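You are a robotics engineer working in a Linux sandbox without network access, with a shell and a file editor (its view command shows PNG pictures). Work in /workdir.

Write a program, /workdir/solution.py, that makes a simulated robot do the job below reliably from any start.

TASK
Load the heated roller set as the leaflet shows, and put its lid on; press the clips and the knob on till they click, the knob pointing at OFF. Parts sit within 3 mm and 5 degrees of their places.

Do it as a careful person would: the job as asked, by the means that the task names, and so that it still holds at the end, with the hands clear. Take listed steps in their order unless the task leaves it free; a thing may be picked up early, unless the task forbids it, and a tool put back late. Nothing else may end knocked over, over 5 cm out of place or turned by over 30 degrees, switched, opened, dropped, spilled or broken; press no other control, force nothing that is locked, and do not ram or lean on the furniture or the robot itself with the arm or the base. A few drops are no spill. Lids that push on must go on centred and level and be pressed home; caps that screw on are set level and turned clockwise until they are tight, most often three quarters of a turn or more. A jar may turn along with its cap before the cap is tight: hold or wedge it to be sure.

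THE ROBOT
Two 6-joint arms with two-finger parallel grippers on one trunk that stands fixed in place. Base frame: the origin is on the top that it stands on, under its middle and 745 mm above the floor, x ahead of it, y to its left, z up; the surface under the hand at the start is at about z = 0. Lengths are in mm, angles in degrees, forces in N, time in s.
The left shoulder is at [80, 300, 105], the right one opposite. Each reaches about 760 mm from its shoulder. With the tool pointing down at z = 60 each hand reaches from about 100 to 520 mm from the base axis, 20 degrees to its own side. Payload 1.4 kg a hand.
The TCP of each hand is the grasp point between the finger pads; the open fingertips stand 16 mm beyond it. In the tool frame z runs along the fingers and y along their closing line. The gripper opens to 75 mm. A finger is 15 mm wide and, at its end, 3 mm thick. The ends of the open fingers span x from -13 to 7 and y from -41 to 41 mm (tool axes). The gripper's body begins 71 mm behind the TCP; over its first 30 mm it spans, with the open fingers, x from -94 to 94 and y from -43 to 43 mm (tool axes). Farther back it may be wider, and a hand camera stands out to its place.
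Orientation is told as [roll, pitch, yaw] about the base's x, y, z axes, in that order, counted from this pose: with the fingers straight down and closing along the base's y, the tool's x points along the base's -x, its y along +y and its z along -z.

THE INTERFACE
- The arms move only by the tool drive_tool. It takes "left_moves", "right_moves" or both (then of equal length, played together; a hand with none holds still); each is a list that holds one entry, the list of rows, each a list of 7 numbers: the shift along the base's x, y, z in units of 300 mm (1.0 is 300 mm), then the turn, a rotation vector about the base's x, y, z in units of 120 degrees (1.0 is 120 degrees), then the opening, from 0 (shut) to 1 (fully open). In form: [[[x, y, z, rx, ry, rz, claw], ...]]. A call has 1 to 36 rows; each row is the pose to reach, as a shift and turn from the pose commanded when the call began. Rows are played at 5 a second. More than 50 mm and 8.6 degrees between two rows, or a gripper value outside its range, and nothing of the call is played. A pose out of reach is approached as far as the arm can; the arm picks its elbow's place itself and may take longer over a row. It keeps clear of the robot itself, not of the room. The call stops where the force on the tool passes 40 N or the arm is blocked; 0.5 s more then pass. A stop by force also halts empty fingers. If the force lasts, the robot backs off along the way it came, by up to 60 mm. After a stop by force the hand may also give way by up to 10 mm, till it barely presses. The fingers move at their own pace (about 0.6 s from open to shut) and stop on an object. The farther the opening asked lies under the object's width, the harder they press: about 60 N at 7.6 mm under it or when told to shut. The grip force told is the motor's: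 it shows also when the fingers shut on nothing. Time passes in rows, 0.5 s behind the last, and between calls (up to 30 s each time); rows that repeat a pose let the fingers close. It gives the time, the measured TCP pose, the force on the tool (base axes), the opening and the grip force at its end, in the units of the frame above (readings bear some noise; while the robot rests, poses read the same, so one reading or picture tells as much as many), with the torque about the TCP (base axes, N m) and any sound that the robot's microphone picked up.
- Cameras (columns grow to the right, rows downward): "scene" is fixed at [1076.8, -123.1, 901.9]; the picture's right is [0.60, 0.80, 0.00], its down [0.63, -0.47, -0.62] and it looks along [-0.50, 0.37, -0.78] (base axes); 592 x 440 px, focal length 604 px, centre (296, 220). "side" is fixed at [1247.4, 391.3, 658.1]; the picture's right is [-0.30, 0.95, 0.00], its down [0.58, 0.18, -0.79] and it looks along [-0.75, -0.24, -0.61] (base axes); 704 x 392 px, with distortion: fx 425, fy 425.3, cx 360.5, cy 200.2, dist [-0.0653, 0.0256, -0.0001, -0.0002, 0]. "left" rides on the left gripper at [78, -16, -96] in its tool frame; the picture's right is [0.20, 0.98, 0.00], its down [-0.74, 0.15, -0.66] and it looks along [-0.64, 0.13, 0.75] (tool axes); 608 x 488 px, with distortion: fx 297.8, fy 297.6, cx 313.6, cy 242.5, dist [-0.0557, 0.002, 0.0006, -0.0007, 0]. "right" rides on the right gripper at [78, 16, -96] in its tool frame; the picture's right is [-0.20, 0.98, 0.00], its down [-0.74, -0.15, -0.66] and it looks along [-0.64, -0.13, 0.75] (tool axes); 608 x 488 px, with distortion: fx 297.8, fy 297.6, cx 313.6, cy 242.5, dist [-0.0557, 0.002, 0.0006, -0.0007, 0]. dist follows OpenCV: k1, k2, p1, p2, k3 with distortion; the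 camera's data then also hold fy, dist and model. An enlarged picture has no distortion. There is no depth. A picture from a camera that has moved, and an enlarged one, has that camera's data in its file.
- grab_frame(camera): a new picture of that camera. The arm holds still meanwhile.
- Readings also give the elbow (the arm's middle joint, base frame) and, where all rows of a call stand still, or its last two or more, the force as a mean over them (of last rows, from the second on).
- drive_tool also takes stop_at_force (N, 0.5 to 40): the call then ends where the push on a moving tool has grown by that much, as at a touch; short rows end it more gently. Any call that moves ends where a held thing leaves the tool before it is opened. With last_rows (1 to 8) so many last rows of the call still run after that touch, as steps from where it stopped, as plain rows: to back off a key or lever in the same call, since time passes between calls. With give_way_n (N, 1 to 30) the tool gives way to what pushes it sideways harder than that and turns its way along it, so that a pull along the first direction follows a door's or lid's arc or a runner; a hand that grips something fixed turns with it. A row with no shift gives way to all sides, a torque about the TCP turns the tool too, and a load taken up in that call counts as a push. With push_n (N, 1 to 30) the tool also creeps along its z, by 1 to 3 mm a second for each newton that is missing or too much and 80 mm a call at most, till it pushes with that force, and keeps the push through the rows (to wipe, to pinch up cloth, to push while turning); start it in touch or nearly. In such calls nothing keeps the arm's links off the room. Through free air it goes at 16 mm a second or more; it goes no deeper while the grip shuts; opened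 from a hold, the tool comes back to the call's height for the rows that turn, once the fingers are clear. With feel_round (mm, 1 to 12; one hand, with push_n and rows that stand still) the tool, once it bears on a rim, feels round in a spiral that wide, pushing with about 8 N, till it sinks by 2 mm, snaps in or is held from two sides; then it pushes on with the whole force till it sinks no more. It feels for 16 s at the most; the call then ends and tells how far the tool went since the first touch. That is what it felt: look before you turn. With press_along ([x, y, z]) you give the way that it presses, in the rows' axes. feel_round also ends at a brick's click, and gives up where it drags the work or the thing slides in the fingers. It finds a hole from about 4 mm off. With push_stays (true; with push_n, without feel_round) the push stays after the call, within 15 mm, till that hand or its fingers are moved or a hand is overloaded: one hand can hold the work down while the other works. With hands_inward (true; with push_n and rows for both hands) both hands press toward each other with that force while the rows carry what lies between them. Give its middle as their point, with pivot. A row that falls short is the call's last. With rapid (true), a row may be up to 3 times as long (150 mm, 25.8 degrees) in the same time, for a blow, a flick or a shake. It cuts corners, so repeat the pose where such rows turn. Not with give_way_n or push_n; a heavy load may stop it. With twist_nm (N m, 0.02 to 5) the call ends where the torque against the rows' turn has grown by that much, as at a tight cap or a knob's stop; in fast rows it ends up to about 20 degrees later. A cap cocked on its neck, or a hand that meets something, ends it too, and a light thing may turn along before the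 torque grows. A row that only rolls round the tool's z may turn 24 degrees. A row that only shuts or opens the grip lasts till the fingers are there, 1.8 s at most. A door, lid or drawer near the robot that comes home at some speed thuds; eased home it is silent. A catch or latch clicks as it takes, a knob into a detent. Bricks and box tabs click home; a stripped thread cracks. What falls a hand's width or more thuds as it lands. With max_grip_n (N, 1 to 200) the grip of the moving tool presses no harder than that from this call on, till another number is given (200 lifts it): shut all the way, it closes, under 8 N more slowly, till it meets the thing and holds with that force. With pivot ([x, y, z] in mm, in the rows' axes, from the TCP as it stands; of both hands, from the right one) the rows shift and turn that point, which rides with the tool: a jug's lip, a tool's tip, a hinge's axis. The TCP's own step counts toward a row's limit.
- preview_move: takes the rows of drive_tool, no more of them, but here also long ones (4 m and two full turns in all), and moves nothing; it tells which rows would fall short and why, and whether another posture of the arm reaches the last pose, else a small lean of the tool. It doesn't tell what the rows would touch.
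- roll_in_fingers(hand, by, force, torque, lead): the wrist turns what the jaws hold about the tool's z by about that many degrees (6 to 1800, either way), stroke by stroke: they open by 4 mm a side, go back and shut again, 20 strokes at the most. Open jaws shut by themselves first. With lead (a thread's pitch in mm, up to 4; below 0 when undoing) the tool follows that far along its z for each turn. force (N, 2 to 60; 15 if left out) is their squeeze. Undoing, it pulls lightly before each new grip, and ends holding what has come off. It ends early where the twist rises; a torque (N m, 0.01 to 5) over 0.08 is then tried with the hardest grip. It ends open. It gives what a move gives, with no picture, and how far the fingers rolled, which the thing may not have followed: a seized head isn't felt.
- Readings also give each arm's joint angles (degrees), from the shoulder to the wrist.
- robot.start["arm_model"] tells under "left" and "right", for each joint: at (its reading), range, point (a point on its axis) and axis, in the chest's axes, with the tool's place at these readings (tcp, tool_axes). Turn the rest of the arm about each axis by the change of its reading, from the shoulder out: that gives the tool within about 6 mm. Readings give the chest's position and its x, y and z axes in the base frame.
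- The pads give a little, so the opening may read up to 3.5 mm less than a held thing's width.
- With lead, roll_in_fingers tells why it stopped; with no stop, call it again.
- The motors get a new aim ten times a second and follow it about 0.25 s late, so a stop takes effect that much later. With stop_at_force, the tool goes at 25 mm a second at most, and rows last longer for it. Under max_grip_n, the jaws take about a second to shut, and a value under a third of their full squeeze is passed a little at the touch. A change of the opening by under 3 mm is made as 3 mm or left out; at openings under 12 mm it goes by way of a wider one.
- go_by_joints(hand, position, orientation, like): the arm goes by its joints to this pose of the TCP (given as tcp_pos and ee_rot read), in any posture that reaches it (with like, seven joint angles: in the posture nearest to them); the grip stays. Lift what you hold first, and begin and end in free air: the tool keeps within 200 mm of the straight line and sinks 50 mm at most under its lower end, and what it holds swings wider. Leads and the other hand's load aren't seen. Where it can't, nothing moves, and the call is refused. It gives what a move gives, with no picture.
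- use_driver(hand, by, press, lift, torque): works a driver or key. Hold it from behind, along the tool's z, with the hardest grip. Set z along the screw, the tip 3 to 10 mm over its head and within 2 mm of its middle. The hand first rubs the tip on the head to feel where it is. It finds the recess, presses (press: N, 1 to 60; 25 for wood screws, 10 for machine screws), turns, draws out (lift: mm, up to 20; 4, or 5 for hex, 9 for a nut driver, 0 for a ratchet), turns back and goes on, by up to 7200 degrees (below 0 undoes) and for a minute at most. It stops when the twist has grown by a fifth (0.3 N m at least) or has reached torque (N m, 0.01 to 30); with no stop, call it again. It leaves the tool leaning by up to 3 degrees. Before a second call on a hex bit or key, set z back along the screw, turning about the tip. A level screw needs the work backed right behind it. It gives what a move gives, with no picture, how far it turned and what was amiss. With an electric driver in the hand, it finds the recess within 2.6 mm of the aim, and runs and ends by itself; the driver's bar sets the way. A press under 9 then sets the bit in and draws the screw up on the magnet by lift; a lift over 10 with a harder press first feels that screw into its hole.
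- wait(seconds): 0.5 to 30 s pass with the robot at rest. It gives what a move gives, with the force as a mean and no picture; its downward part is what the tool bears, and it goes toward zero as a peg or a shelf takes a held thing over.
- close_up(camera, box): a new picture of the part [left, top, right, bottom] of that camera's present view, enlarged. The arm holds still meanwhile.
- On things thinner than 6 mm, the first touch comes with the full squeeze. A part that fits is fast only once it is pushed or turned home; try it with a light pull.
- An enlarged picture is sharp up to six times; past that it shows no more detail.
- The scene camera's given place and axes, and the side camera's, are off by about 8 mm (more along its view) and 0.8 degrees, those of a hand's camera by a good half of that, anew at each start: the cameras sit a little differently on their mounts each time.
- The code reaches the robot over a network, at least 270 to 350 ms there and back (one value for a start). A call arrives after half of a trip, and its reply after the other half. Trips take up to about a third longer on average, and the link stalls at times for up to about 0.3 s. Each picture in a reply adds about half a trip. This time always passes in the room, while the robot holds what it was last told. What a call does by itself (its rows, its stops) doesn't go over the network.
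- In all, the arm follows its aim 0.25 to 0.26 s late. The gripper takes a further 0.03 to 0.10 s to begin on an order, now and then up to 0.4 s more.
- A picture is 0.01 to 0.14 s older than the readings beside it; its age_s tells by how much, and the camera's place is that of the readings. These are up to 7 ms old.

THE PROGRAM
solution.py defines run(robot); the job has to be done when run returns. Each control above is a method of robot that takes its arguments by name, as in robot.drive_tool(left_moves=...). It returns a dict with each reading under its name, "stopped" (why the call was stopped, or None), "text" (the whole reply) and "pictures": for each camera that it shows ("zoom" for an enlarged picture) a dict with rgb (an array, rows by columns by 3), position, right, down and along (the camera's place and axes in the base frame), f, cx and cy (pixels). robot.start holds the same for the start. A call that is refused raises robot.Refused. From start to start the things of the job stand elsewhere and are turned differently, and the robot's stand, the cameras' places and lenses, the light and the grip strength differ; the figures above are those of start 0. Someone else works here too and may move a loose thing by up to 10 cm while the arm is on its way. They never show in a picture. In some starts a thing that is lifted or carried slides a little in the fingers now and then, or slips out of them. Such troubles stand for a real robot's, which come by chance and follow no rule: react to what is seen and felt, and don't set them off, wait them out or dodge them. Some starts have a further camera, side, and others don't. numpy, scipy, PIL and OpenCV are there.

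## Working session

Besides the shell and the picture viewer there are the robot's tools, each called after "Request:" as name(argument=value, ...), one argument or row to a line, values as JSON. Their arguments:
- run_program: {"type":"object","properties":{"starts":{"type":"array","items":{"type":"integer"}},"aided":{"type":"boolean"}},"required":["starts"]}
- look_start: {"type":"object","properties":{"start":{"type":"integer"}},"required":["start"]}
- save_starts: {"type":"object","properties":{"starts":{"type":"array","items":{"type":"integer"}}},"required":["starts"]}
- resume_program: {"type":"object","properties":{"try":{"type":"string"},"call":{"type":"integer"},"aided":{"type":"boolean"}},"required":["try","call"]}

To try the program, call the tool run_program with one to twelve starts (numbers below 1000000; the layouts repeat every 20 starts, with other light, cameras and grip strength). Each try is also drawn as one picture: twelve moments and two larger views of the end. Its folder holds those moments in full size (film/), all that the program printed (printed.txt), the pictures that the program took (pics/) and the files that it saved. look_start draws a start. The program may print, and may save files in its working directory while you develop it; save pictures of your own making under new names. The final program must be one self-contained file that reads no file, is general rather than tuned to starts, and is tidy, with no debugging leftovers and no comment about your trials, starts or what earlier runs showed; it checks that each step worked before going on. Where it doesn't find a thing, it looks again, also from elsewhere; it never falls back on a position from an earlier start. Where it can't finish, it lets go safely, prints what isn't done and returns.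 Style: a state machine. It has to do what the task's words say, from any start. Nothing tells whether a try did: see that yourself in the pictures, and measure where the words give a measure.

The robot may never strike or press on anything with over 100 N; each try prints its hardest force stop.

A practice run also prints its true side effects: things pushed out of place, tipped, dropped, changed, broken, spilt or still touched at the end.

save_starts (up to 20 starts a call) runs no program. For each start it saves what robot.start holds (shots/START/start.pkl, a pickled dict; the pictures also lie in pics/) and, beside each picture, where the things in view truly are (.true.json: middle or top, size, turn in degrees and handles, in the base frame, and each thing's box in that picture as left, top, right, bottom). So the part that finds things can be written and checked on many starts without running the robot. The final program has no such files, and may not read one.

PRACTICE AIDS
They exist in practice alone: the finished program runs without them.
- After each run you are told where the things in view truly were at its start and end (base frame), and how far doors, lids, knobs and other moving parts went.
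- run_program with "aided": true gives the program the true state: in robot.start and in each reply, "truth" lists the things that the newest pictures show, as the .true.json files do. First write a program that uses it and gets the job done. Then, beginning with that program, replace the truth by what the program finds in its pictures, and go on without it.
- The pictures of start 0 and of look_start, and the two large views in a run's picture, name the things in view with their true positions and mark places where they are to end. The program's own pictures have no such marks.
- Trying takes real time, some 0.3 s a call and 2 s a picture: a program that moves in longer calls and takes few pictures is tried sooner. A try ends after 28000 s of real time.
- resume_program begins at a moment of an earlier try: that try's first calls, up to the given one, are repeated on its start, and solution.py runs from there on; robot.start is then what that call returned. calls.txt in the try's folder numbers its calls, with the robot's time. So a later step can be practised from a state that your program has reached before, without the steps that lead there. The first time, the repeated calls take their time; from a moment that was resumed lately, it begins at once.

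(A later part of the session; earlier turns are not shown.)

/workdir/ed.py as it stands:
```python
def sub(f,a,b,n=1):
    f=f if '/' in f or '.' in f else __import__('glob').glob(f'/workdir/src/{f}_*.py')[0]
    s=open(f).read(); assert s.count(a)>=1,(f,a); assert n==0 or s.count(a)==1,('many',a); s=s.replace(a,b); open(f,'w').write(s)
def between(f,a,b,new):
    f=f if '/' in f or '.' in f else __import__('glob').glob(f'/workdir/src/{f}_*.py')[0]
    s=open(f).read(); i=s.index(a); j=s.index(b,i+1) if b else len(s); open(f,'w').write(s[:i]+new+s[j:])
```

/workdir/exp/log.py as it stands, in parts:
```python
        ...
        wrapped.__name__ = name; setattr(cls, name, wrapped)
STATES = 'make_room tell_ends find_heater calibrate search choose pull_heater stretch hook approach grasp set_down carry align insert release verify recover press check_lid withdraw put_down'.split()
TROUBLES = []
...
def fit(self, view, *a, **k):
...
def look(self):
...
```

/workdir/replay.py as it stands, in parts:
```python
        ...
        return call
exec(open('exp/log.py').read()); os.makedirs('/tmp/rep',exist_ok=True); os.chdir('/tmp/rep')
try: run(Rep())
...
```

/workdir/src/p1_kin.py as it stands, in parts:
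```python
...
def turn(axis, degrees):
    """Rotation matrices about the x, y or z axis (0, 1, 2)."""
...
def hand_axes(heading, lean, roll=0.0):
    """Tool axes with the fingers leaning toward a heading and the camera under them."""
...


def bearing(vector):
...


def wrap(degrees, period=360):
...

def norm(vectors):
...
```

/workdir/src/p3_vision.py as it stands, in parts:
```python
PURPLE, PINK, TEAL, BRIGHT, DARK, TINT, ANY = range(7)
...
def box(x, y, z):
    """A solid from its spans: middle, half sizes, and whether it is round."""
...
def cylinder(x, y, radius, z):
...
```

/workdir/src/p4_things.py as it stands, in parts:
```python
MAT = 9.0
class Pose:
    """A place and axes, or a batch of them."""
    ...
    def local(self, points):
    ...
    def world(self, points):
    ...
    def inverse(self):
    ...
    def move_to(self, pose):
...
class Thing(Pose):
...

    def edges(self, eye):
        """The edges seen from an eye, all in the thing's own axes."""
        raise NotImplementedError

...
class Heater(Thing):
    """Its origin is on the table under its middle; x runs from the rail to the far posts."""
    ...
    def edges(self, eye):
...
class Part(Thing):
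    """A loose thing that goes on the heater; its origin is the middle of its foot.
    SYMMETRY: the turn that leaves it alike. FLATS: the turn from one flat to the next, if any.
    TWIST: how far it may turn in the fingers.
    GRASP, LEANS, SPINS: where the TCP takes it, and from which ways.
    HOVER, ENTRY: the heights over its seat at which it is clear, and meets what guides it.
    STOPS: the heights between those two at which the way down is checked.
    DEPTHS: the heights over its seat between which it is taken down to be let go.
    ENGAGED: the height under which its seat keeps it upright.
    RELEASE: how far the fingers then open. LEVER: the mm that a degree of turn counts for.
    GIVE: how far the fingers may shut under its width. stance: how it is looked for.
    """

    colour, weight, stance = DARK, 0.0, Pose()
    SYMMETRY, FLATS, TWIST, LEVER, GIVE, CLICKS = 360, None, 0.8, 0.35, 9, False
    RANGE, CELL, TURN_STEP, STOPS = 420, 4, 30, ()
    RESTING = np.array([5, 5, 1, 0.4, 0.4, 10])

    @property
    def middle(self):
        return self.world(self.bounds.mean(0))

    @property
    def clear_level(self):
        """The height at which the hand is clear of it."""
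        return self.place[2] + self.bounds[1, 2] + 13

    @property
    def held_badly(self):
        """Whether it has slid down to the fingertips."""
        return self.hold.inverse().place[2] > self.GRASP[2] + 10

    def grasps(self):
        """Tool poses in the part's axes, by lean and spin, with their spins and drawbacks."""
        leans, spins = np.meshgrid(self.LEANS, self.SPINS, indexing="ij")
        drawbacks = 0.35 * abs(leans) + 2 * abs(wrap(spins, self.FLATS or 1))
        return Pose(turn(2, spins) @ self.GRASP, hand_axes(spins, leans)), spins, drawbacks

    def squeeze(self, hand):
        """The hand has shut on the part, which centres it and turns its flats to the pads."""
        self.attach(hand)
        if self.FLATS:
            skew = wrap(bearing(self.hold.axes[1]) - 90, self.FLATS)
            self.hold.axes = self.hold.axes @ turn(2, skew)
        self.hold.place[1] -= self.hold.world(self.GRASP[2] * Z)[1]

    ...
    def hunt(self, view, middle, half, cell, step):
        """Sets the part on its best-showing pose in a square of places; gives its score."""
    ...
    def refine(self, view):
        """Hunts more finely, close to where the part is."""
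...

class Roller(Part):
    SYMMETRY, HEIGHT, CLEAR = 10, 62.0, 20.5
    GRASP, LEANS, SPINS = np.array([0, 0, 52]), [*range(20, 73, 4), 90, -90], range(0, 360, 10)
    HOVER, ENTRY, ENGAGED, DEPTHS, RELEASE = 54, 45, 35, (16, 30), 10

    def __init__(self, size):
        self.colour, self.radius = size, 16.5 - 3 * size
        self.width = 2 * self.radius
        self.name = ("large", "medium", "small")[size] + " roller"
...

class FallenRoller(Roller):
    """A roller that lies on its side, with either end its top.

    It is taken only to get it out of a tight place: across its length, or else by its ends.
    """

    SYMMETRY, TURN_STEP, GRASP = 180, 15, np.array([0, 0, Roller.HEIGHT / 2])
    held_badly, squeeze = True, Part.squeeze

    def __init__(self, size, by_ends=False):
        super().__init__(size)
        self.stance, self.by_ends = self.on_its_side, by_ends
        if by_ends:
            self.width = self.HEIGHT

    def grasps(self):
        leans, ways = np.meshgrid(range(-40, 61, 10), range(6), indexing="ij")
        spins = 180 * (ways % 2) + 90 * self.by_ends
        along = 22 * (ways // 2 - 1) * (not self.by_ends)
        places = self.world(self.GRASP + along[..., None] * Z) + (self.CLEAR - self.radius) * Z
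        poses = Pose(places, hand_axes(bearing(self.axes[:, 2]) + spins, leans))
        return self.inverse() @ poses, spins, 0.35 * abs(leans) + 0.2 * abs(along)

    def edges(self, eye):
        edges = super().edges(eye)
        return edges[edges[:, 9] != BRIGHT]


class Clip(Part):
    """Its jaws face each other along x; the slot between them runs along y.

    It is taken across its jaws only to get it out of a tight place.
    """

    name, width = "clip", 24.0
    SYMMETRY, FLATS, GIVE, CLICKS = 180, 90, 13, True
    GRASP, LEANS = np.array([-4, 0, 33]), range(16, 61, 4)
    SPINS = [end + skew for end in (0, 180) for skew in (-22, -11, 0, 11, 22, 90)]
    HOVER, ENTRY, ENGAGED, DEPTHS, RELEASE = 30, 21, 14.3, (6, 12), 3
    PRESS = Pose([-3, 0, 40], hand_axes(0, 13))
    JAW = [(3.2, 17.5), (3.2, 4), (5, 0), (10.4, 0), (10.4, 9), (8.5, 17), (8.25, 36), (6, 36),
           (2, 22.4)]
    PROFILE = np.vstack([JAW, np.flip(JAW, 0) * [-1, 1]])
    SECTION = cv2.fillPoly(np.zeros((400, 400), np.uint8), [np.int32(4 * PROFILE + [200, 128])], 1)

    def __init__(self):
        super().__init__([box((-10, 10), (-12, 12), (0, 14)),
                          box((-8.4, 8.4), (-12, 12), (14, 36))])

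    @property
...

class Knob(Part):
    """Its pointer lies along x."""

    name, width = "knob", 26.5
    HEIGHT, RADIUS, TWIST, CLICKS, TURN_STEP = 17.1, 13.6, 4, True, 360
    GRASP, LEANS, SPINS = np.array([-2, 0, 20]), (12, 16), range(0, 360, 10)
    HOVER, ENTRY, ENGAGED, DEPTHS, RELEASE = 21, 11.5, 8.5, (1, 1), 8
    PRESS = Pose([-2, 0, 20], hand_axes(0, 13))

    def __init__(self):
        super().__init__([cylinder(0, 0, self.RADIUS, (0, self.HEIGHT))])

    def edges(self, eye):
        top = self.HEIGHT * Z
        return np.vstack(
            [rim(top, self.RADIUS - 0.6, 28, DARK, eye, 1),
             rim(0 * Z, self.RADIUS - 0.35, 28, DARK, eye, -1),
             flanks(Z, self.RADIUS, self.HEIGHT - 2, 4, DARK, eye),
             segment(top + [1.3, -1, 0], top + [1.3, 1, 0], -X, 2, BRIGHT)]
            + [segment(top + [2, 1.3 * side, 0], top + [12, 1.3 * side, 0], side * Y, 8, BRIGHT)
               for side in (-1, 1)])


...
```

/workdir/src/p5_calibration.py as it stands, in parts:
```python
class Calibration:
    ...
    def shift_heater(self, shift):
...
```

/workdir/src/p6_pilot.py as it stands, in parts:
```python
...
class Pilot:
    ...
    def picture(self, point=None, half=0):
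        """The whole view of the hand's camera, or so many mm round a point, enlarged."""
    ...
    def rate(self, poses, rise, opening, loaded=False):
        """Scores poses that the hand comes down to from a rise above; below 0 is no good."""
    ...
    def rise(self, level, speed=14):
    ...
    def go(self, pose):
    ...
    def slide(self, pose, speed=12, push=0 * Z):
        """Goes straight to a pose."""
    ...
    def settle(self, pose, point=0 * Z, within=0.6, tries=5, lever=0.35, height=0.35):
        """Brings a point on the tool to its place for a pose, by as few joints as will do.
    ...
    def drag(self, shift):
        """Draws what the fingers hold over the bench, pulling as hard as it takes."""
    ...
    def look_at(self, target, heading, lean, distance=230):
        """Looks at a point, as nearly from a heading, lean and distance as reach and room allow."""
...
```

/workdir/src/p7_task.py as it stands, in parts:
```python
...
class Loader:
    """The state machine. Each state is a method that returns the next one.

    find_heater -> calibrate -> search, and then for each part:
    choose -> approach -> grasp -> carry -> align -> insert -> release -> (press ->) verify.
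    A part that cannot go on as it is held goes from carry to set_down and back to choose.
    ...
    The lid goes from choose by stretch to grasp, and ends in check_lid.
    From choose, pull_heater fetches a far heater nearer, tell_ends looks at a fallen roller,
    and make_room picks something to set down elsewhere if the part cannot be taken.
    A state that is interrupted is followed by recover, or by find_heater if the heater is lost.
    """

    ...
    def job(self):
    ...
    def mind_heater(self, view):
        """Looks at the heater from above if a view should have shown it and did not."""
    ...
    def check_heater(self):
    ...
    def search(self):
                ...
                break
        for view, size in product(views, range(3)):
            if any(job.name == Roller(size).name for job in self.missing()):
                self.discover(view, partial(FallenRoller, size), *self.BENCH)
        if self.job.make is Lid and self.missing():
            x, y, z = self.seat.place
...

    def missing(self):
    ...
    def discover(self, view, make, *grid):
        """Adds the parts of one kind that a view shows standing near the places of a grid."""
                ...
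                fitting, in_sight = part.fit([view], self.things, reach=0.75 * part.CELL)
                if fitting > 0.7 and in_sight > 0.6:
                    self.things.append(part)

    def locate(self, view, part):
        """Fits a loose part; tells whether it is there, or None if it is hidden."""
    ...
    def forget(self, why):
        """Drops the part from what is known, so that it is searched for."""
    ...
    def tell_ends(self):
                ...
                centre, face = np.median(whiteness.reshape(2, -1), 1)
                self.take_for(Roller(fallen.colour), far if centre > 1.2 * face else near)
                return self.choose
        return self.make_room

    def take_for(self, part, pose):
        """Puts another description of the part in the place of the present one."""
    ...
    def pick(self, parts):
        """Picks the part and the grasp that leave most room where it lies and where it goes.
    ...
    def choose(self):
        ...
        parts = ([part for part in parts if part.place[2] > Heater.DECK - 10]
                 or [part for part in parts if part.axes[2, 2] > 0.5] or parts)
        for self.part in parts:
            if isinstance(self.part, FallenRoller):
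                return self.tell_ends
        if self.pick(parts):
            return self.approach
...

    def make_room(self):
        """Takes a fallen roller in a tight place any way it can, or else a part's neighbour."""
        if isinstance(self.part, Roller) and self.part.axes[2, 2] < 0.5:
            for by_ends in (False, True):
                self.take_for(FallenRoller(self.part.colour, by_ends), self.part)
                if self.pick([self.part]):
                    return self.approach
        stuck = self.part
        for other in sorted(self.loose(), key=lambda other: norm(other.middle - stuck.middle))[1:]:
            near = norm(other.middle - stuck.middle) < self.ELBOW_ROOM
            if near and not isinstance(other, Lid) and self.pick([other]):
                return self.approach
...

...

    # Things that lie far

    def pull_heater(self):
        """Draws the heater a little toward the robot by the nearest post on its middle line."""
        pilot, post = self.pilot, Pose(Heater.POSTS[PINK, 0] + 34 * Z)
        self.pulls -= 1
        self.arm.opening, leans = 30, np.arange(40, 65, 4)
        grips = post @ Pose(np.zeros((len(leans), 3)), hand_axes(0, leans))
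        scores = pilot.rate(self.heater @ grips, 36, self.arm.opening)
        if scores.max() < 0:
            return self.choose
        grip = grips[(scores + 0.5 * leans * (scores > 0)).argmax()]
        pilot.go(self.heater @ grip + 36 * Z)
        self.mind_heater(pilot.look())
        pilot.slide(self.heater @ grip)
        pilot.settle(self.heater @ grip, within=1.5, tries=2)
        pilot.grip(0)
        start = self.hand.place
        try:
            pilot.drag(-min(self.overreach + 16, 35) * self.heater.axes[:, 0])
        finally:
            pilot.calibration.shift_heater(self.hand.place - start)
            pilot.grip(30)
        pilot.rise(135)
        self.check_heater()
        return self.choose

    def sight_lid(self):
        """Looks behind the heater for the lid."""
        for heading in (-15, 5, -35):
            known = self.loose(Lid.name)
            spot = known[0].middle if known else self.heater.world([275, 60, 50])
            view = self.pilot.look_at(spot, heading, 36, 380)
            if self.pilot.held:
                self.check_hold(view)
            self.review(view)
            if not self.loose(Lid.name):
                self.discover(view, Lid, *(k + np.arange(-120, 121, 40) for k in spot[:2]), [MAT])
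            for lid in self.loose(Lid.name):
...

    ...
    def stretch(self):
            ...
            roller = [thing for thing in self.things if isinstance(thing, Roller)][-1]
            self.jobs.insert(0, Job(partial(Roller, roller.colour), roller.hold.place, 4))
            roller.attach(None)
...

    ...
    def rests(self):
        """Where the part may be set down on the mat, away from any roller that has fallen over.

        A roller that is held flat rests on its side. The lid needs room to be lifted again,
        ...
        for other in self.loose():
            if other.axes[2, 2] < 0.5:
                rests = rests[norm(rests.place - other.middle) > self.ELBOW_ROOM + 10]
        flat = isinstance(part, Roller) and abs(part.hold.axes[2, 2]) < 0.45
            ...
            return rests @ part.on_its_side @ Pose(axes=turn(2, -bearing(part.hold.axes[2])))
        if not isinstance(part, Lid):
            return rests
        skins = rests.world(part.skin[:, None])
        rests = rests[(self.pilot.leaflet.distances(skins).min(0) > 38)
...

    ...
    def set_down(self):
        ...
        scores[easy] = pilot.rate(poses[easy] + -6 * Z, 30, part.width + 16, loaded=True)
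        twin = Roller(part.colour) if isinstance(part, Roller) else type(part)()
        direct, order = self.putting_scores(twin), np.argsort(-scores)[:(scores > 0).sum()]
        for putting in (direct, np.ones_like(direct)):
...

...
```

View /tmp/a.png

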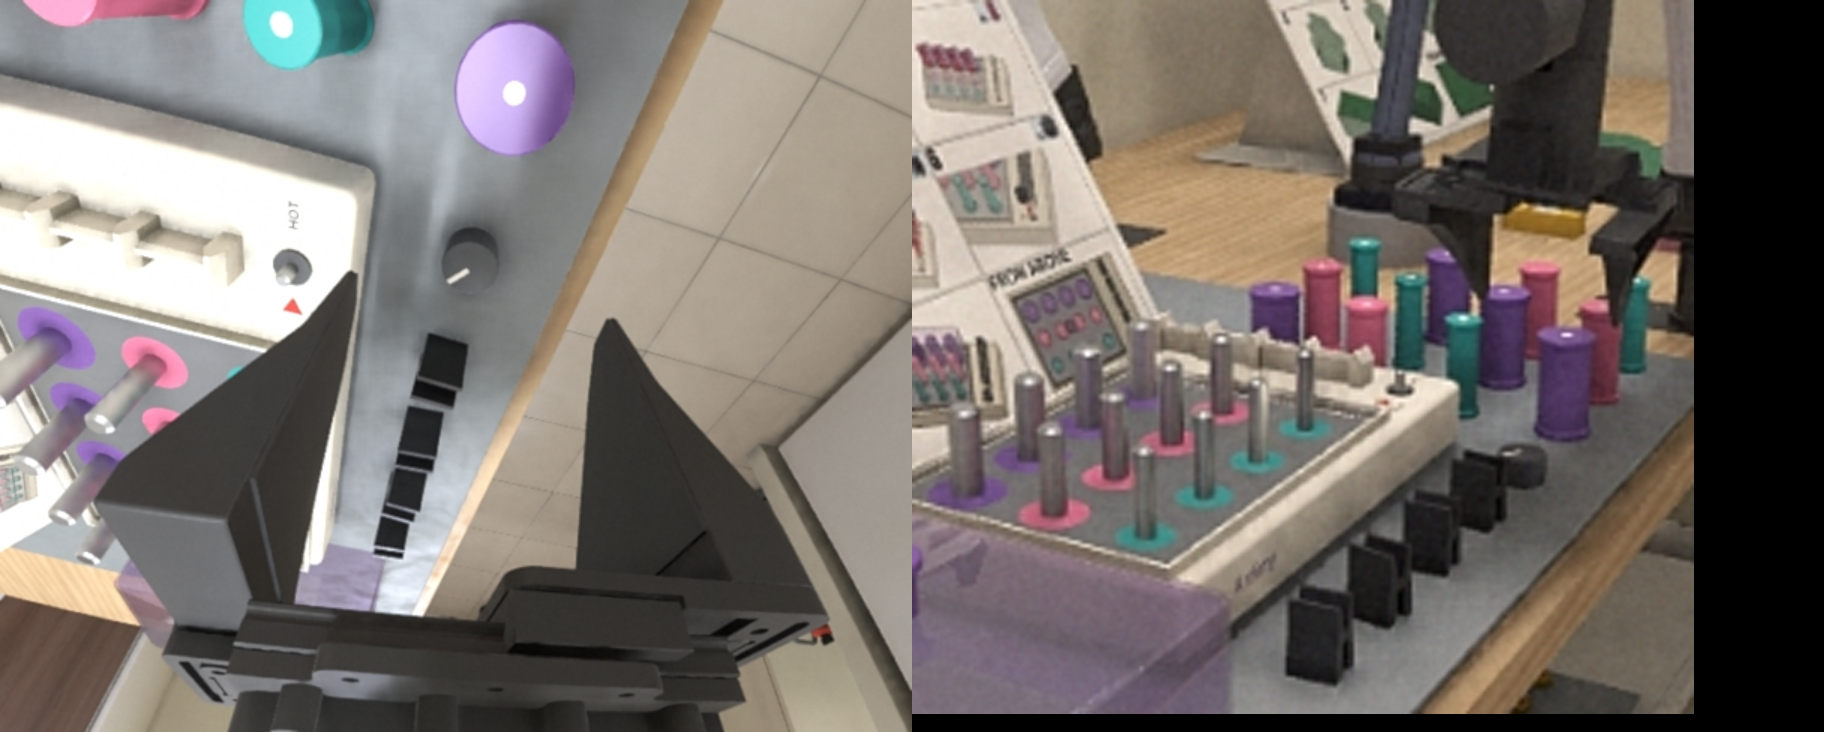

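```bash
cd /workdir && grep -n "shift_heater" -A8 src/p5_calibration.py; grep -n "doubt_heater" -A6 src/p5_calibration.py | head -20; python3 - <<'EOF'
from ed import *
# --- things
sub('p4','''    GIVE: how far the fingers may shut under its width. stance: how it is looked for.
    """

    colour, weight, stance = DARK, 0.0, Pose()
''','''    GIVE: how far the fingers may shut under its width. stance: how it is looked for.
    lift: how much higher it is taken when it lies, so that the fingertips clear the mat.
    doubtful: whether it takes a closer look to tell if it stands.
    """

    colour, weight, stance, lift, doubtful = DARK, 0.0, Pose(), 0.0, False
''')
sub('p4','''    @property
    def held_badly(self):
        """Whether it has slid down to the fingertips."""
        return self.hold.inverse().place[2] > self.GRASP[2] + 10

''','''    @property
    def lies(self):
        return self.axes[2, 2] < 0.5

    @property
    def held_badly(self):
        """Whether it has slid down to the fingertips."""
        return self.hold.inverse().place[2] > self.GRASP[2] + 10

    def twin(self):
        """A new, upright part of the same kind."""
        return type(self)()

    def swing(self, degrees):
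        """Turns it about the upright line through its middle."""
        self.move_to(Pose(self.middle, turn(2, degrees)) @ (self + -self.middle))

''')
sub('p4','''        return Pose(turn(2, spins) @ self.GRASP, hand_axes(spins, leans)), spins, drawbacks
''','''        places = turn(2, spins) @ self.GRASP + self.lies * self.lift * self.axes[2]
        return Pose(places, hand_axes(spins, leans)), spins, drawbacks
''')
between('p4','class Roller(Part):','    def squeeze(self, hand):\n        """The pads also','''class Fallen(Part):
    """A part on its side that is taken only to get it to a better place.

    It is taken across its length or by its ends, at OFFSETS from its middle and SKEWS.
    """

    held_badly, by_ends, FLATS, OFFSETS, SKEWS = True, False, None, (0,), (0,)

    def grasps(self):
        ways = np.array(list(product((0, 180), self.SKEWS, self.OFFSETS)))
        leans, index = np.meshgrid(range(-40, 61, 10), range(len(ways)), indexing="ij")
        ends, skews, along = np.moveaxis(ways[index], -1, 0)
        spins, along = ends + skews + 90 * self.by_ends, along * (not self.by_ends)
        places = self.world(self.GRASP + along[..., None] * Z) + self.lift * Z
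        poses = Pose(places, hand_axes(bearing(self.axes[:, 2]) + spins, leans))
        return self.inverse() @ poses, spins, 0.35 * abs(leans) + 0.2 * abs(along) + abs(skews)

    def squeeze(self, hand):
        self.swing(wrap(bearing(hand.axes[:, 1]) - bearing(self.axes[:, 2]), 90))
        Part.squeeze(self, hand)


class Roller(Part):
    SYMMETRY, HEIGHT = 10, 62.0
    GRASP, LEANS, SPINS = np.array([0, 0, 52]), [*range(20, 73, 4), 90, -90], range(0, 360, 10)
    HOVER, ENTRY, ENGAGED, DEPTHS, RELEASE = 54, 45, 35, (16, 30), 10

    def __init__(self, size):
        self.colour, self.radius = size, 16.5 - 3 * size
        self.width, self.lift = 2 * self.radius, 20.5 - self.radius
        self.name = ("large", "medium", "small")[size] + " roller"
        self.on_its_side = Pose([-self.HEIGHT / 2, 0, self.radius], turn(1, 90))
        super().__init__([cylinder(0, 0, self.radius, (0, self.HEIGHT))])

    def twin(self):
        return Roller(self.colour)

    def as_fallen(self, by_ends):
        return FallenRoller(self.colour, by_ends)

''')
between('p4','class FallenRoller(Roller):','    def edges(self, eye):\n        edges = super().edges(eye)\n        return edges[edges[:, 9] != BRIGHT]','''class FallenRoller(Fallen, Roller):
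    """Either end may be its top."""

    SYMMETRY, TURN_STEP, OFFSETS = 180, 15, (-22, 0, 22)
    GRASP = np.array([0, 0, Roller.HEIGHT / 2])

    def __init__(self, size, by_ends=False):
        super().__init__(size)
        self.stance, self.by_ends = self.on_its_side, by_ends
        if by_ends:
            self.width = self.HEIGHT

''')
sub('p4','''    name, width = "clip", 24.0
    SYMMETRY, FLATS, GIVE, CLICKS = 180, 90, 13, True
    GRASP, LEANS = np.array([-4, 0, 33]), range(16, 61, 4)
''','''    name, width, lift = "clip", 24.0, 10.5
    SYMMETRY, FLATS, GIVE, CLICKS, HEIGHT = 180, 90, 13, True, 36.0
    GRASP, LEANS = np.array([-4, 0, 33]), range(16, 53, 4)
''')
sub('p4','''                          box((-8.4, 8.4), (-12, 12), (14, 36))])
''','''                          box((-8.4, 8.4), (-12, 12), (14, self.HEIGHT))])

    def twin(self):
        return Clip()

    def as_fallen(self, by_ends):
        level = Pose([*self.middle[:2], MAT], turn(2, bearing(self.axes[:, 2])))
        return FallenClip(level.inverse() @ self, by_ends)
''')
sub('p4','''class Knob(Part):''','''class FallenClip(Fallen, Clip):
    """It lies on a jaw or on a flat side."""

    SYMMETRY, TURN_STEP, SKEWS = 360, 20, (-22, -11, 0, 11, 22)
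    GRASP, doubtful = np.array([0, 0, Clip.HEIGHT / 2]), True
    STANCES = Pose([-18, 0, 11.1], turn(1, 94.6)), Pose([-18, 0, 12], turn(1, 90) @ turn(2, 90))

    def __init__(self, stance, by_ends=False):
        super().__init__()
        self.stance, self.by_ends = stance, by_ends
        if by_ends:
            self.width = self.HEIGHT


class Knob(Part):''')

# --- task
sub('p7','''    From choose, pull_heater fetches a far heater nearer, tell_ends looks at a fallen roller,
    and make_room picks something to set down elsewhere if the part cannot be taken.
''','''    From choose, pull_heater fetches a far heater nearer, and tell_ends and examine look how
    a roller or a clip has fallen. If the part cannot be taken, make_room picks something
    to set down elsewhere, or has push_heater move the heater off it.
''')
sub('p7','''        for view, size in product(views, range(3)):
            if any(job.name == Roller(size).name for job in self.missing()):
                self.discover(view, partial(FallenRoller, size), *self.BENCH)
''','''        fallen = ([partial(FallenRoller, size) for size in range(3)]
                  + [partial(FallenClip, stance) for stance in FallenClip.STANCES])
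        for view, make in product(views, fallen):
            if any(job.name == make().name for job in self.missing()):
                self.discover(view, make, *self.BENCH)
''')
sub('p7','''                if fitting > 0.7 and in_sight > 0.6:
                    self.things.append(part)
''','''                if fitting > 0.7 and in_sight > 0.6:
                    part.doubtful |= isinstance(part, Clip) and self.searches > 1
                    self.things.append(part)
''')
sub('p7','''                self.take_for(Roller(fallen.colour), far if centre > 1.2 * face else near)
                return self.choose
        return self.make_room
''','''                self.take_for(fallen.twin(), far if centre > 1.2 * face else near)
                return self.choose
        return self.make_room

    def examine(self):
        """Looks at a clip from two sides to tell whether it stands, or else how it lies."""
        pilot, spot, views, rivals = self.pilot, np.r_[self.part.middle[:2], MAT], [], []
        others = [thing for thing in self.things if thing is not self.part]
        for side in (-50, 50):
            pilot.look_at(spot + 12 * Z, bearing(spot - pilot.kin.base) + side, 10, 190)
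            views.append(pilot.picture(spot + 12 * Z, 50))
        for stance, view in product((Pose(), *FallenClip.STANCES), views):
            clip = FallenClip(stance)
            clip.hunt(view, spot, 20, clip.CELL, clip.TURN_STEP)
            clip.refine(view)
            for _ in range(2):
                fitting, in_sight = np.minimum([clip.fit([each], others) for each in views], 1).T
                rivals.append((fitting @ in_sight / (in_sight.sum() + 0.3), clip + 0))
                clip.swing(180)
        score, pose = max(rivals, key=lambda rival: rival[0])
        if score < 0.55:
            self.forget("is not to be made out")
        self.take_for(Clip(), pose)
        return self.choose
''')
sub('p7','''                 or [part for part in parts if part.axes[2, 2] > 0.5] or parts)
        for self.part in parts:
            if isinstance(self.part, FallenRoller):
                return self.tell_ends
''','''                 or [part for part in parts if not (part.lies or part.doubtful)] or parts)
        for self.part in parts:
            if isinstance(self.part, FallenRoller):
                return self.tell_ends
            if self.part.doubtful:
                return self.examine
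''')
between('p7','    def make_room(self):','        stuck = self.part\n','''    def make_room(self):
        """Takes a fallen part any way it can, or else moves the heater or a neighbour off."""
        if self.part.lies and isinstance(self.part, (Roller, Clip)):
            for by_ends in (False, True):
                self.take_for(self.part.as_fallen(by_ends), self.part)
                if self.pick([self.part]):
                    return self.approach
        x, y, z = self.heater.local(self.part.middle)
        if self.pulls and abs(x) < 175 and 95 < y < 135 and z < Heater.DECK:
            return self.push_heater
''')
between('p7','    def pull_heater(self):','    def sight_lid(self):','''    def pull_heater(self):
        """Draws the heater a little toward the robot."""
        return self.move_heater(Heater.POSTS[PINK, 0], [0], -min(self.overreach + 16, 35) * X)

    def push_heater(self):
        """Pushes the heater a little aside, so that a finger fits between it and the part."""
        shift = min(147 - self.heater.local(self.part.middle)[1], 30)
        return self.move_heater(Heater.POSTS[TEAL, 1], range(-90, -49, 5), -shift * Y)

    def move_heater(self, post, headings, shift):
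        """Shifts the heater by a post or the roller on it, with the hand well along the force."""
        pilot = self.pilot
        self.pulls -= 1
        self.arm.opening = 36
        axes = hand_axes(*np.transpose(list(product(headings, range(40, 65, 4)))))
        grips = Pose(np.tile(post + 34 * Z, (len(axes), 1)), axes)
        scores = pilot.rate(self.heater @ grips, 48, self.arm.opening)
        if scores.max() < 0:
            return self.choose
        grip = grips[(scores + 60 * abs(axes[..., 2] @ shift) / norm(shift) * (scores > 0)).argmax()]
        pilot.go(self.heater @ grip + 48 * Z)
        self.mind_heater(pilot.look())
        pilot.slide(self.heater @ grip)
        pilot.settle(self.heater @ grip, within=1.5, tries=2)
        pilot.grip(0)
        start = self.hand.place
        try:
            pilot.drag(self.heater.axes @ shift)
        finally:
            pilot.calibration.shift_heater(self.hand.place - start)
            pilot.grip(36)
        pilot.rise(135)
        self.check_heater()
        return self.choose

''')
sub('p7','''            if other.axes[2, 2] < 0.5:
                rests''','''            if other.lies:
                rests''')
sub('p7','''        """Where the part may be set down on the mat, away from any roller that has fallen over.
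''','''        """Where the part may be set down on the mat, away from any that has fallen over.
''')
sub('p7','''        if not isinstance(part, Lid):
            return rests
''','''        if not isinstance(part, Lid):
            return rests @ part.stance
''')
sub('p7','''        twin = Roller(part.colour) if isinstance(part, Roller) else type(part)()
''','''        twin = part.twin()
''')
sub('p7','partial(Roller, roller.colour), roller.hold.place','roller.twin, roller.hold.place')
sub('p7','    # Things that lie far','    # The heater, and the far lid')
sub('exp/log.py',"STATES = 'make_room","STATES = 'examine push_heater make_room")
EOF
awk 'length>100' src/*.py
```

```text
89:    def shift_heater(self, shift):
90-        self.x[self.HEATER][:2] += shift[:2]
91-        self.heater.place = self.heater.place + shift * [1, 1, 0]
92-        self.doubt_heater(4)
93-
94-    def doubt_heater(self, mm):
95-        self.cov[self.HEATER, self.HEATER] += np.diag([1, 1, 0.1]) * mm ** 2
96-
97-    def motion(self, view):
86:        self.doubt_heater(0.1)
87-        self.last_q = q
88-
89-    def shift_heater(self, shift):
90-        self.x[self.HEATER][:2] += shift[:2]
91-        self.heater.place = self.heater.place + shift * [1, 1, 0]
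92:        self.doubt_heater(4)
93-
94:    def doubt_heater(self, mm):
95-        self.cov[self.HEATER, self.HEATER] += np.diag([1, 1, 0.1]) * mm ** 2
96-
97-    def motion(self, view):
98-        """How the state moves the camera against the heater: its shift, then its turn."""
99-        def about(axis, point):
100-            return np.r_[np.radians(np.cross(axis, view.place - point)), axis]
        grip = grips[(scores + 60 * abs(axes[..., 2] @ shift) / norm(shift) * (scores > 0)).argmax()]
```

```bash
cd /workdir && ls && wc -l src/*.py && diff -rq src src_032
```

```text
an1.py
an2.py
ba.py
ba2.py
c1.py
c2.py
c3.py
c4.py
c5.py
dr.py
dry.py
e1.py
e2.py
e3.py
e4.py
e5.py
e6.py
e7.py
ed.py
ends.py
exp
fin.py
final_033.py
fit2.py
fit3.py
fitarm.py
g1.py
geo.py
h1.py
h2.py
h3.py
h4.py
h5.py
h6.py
k1.py
k10.py
k11.py
k12.py
k13.py
k14.py
k15.py
k16.py
k17.py
k18.py
k19.py
k2.py
k20.py
k21.py
k22.py
k23.py
k24.py
k25.py
k26.py
k27.py
k28.py
k29.py
k3.py
k30.py
k31.py
k32.py
k33.py
k34.py
k4.py
k5.py
k6.py
k7.py
k8.py
k9.py
kin.py
knobang.py
l1.py
l2.py
l3.py
l4.py
l5.py
lidr.py
mk.sh
mk2.sh
mocks.sh
mont.py
ms.py
pics
replay.py
rp.py
runs
rv.py
shots
sim.py
solution.py
src
src_025
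src_026
src_029
src_030
src_032
src_pre_clean
st.py
start0
t1.py
t2.py
t3.py
t_clip.py
tr.py
trk.pkl
trk.py
tx.py
tx2.py
tx3.py
tx4.py
v
vis0.py
xlib.py
   131 src/p1_kin.py
   133 src/p2_arm.py
   248 src/p3_vision.py
   442 src/p4_things.py
   203 src/p5_calibration.py
   296 src/p6_pilot.py
   807 src/p7_task.py
  2260 total
Files src/p4_things.py and src_032/p4_things.py differ
Files src/p7_task.py and src_032/p7_task.py differ
```

```bash
cd /workdir && cat src/p7.py
```

```text
cat: src/p7.py: No such file or directory
```

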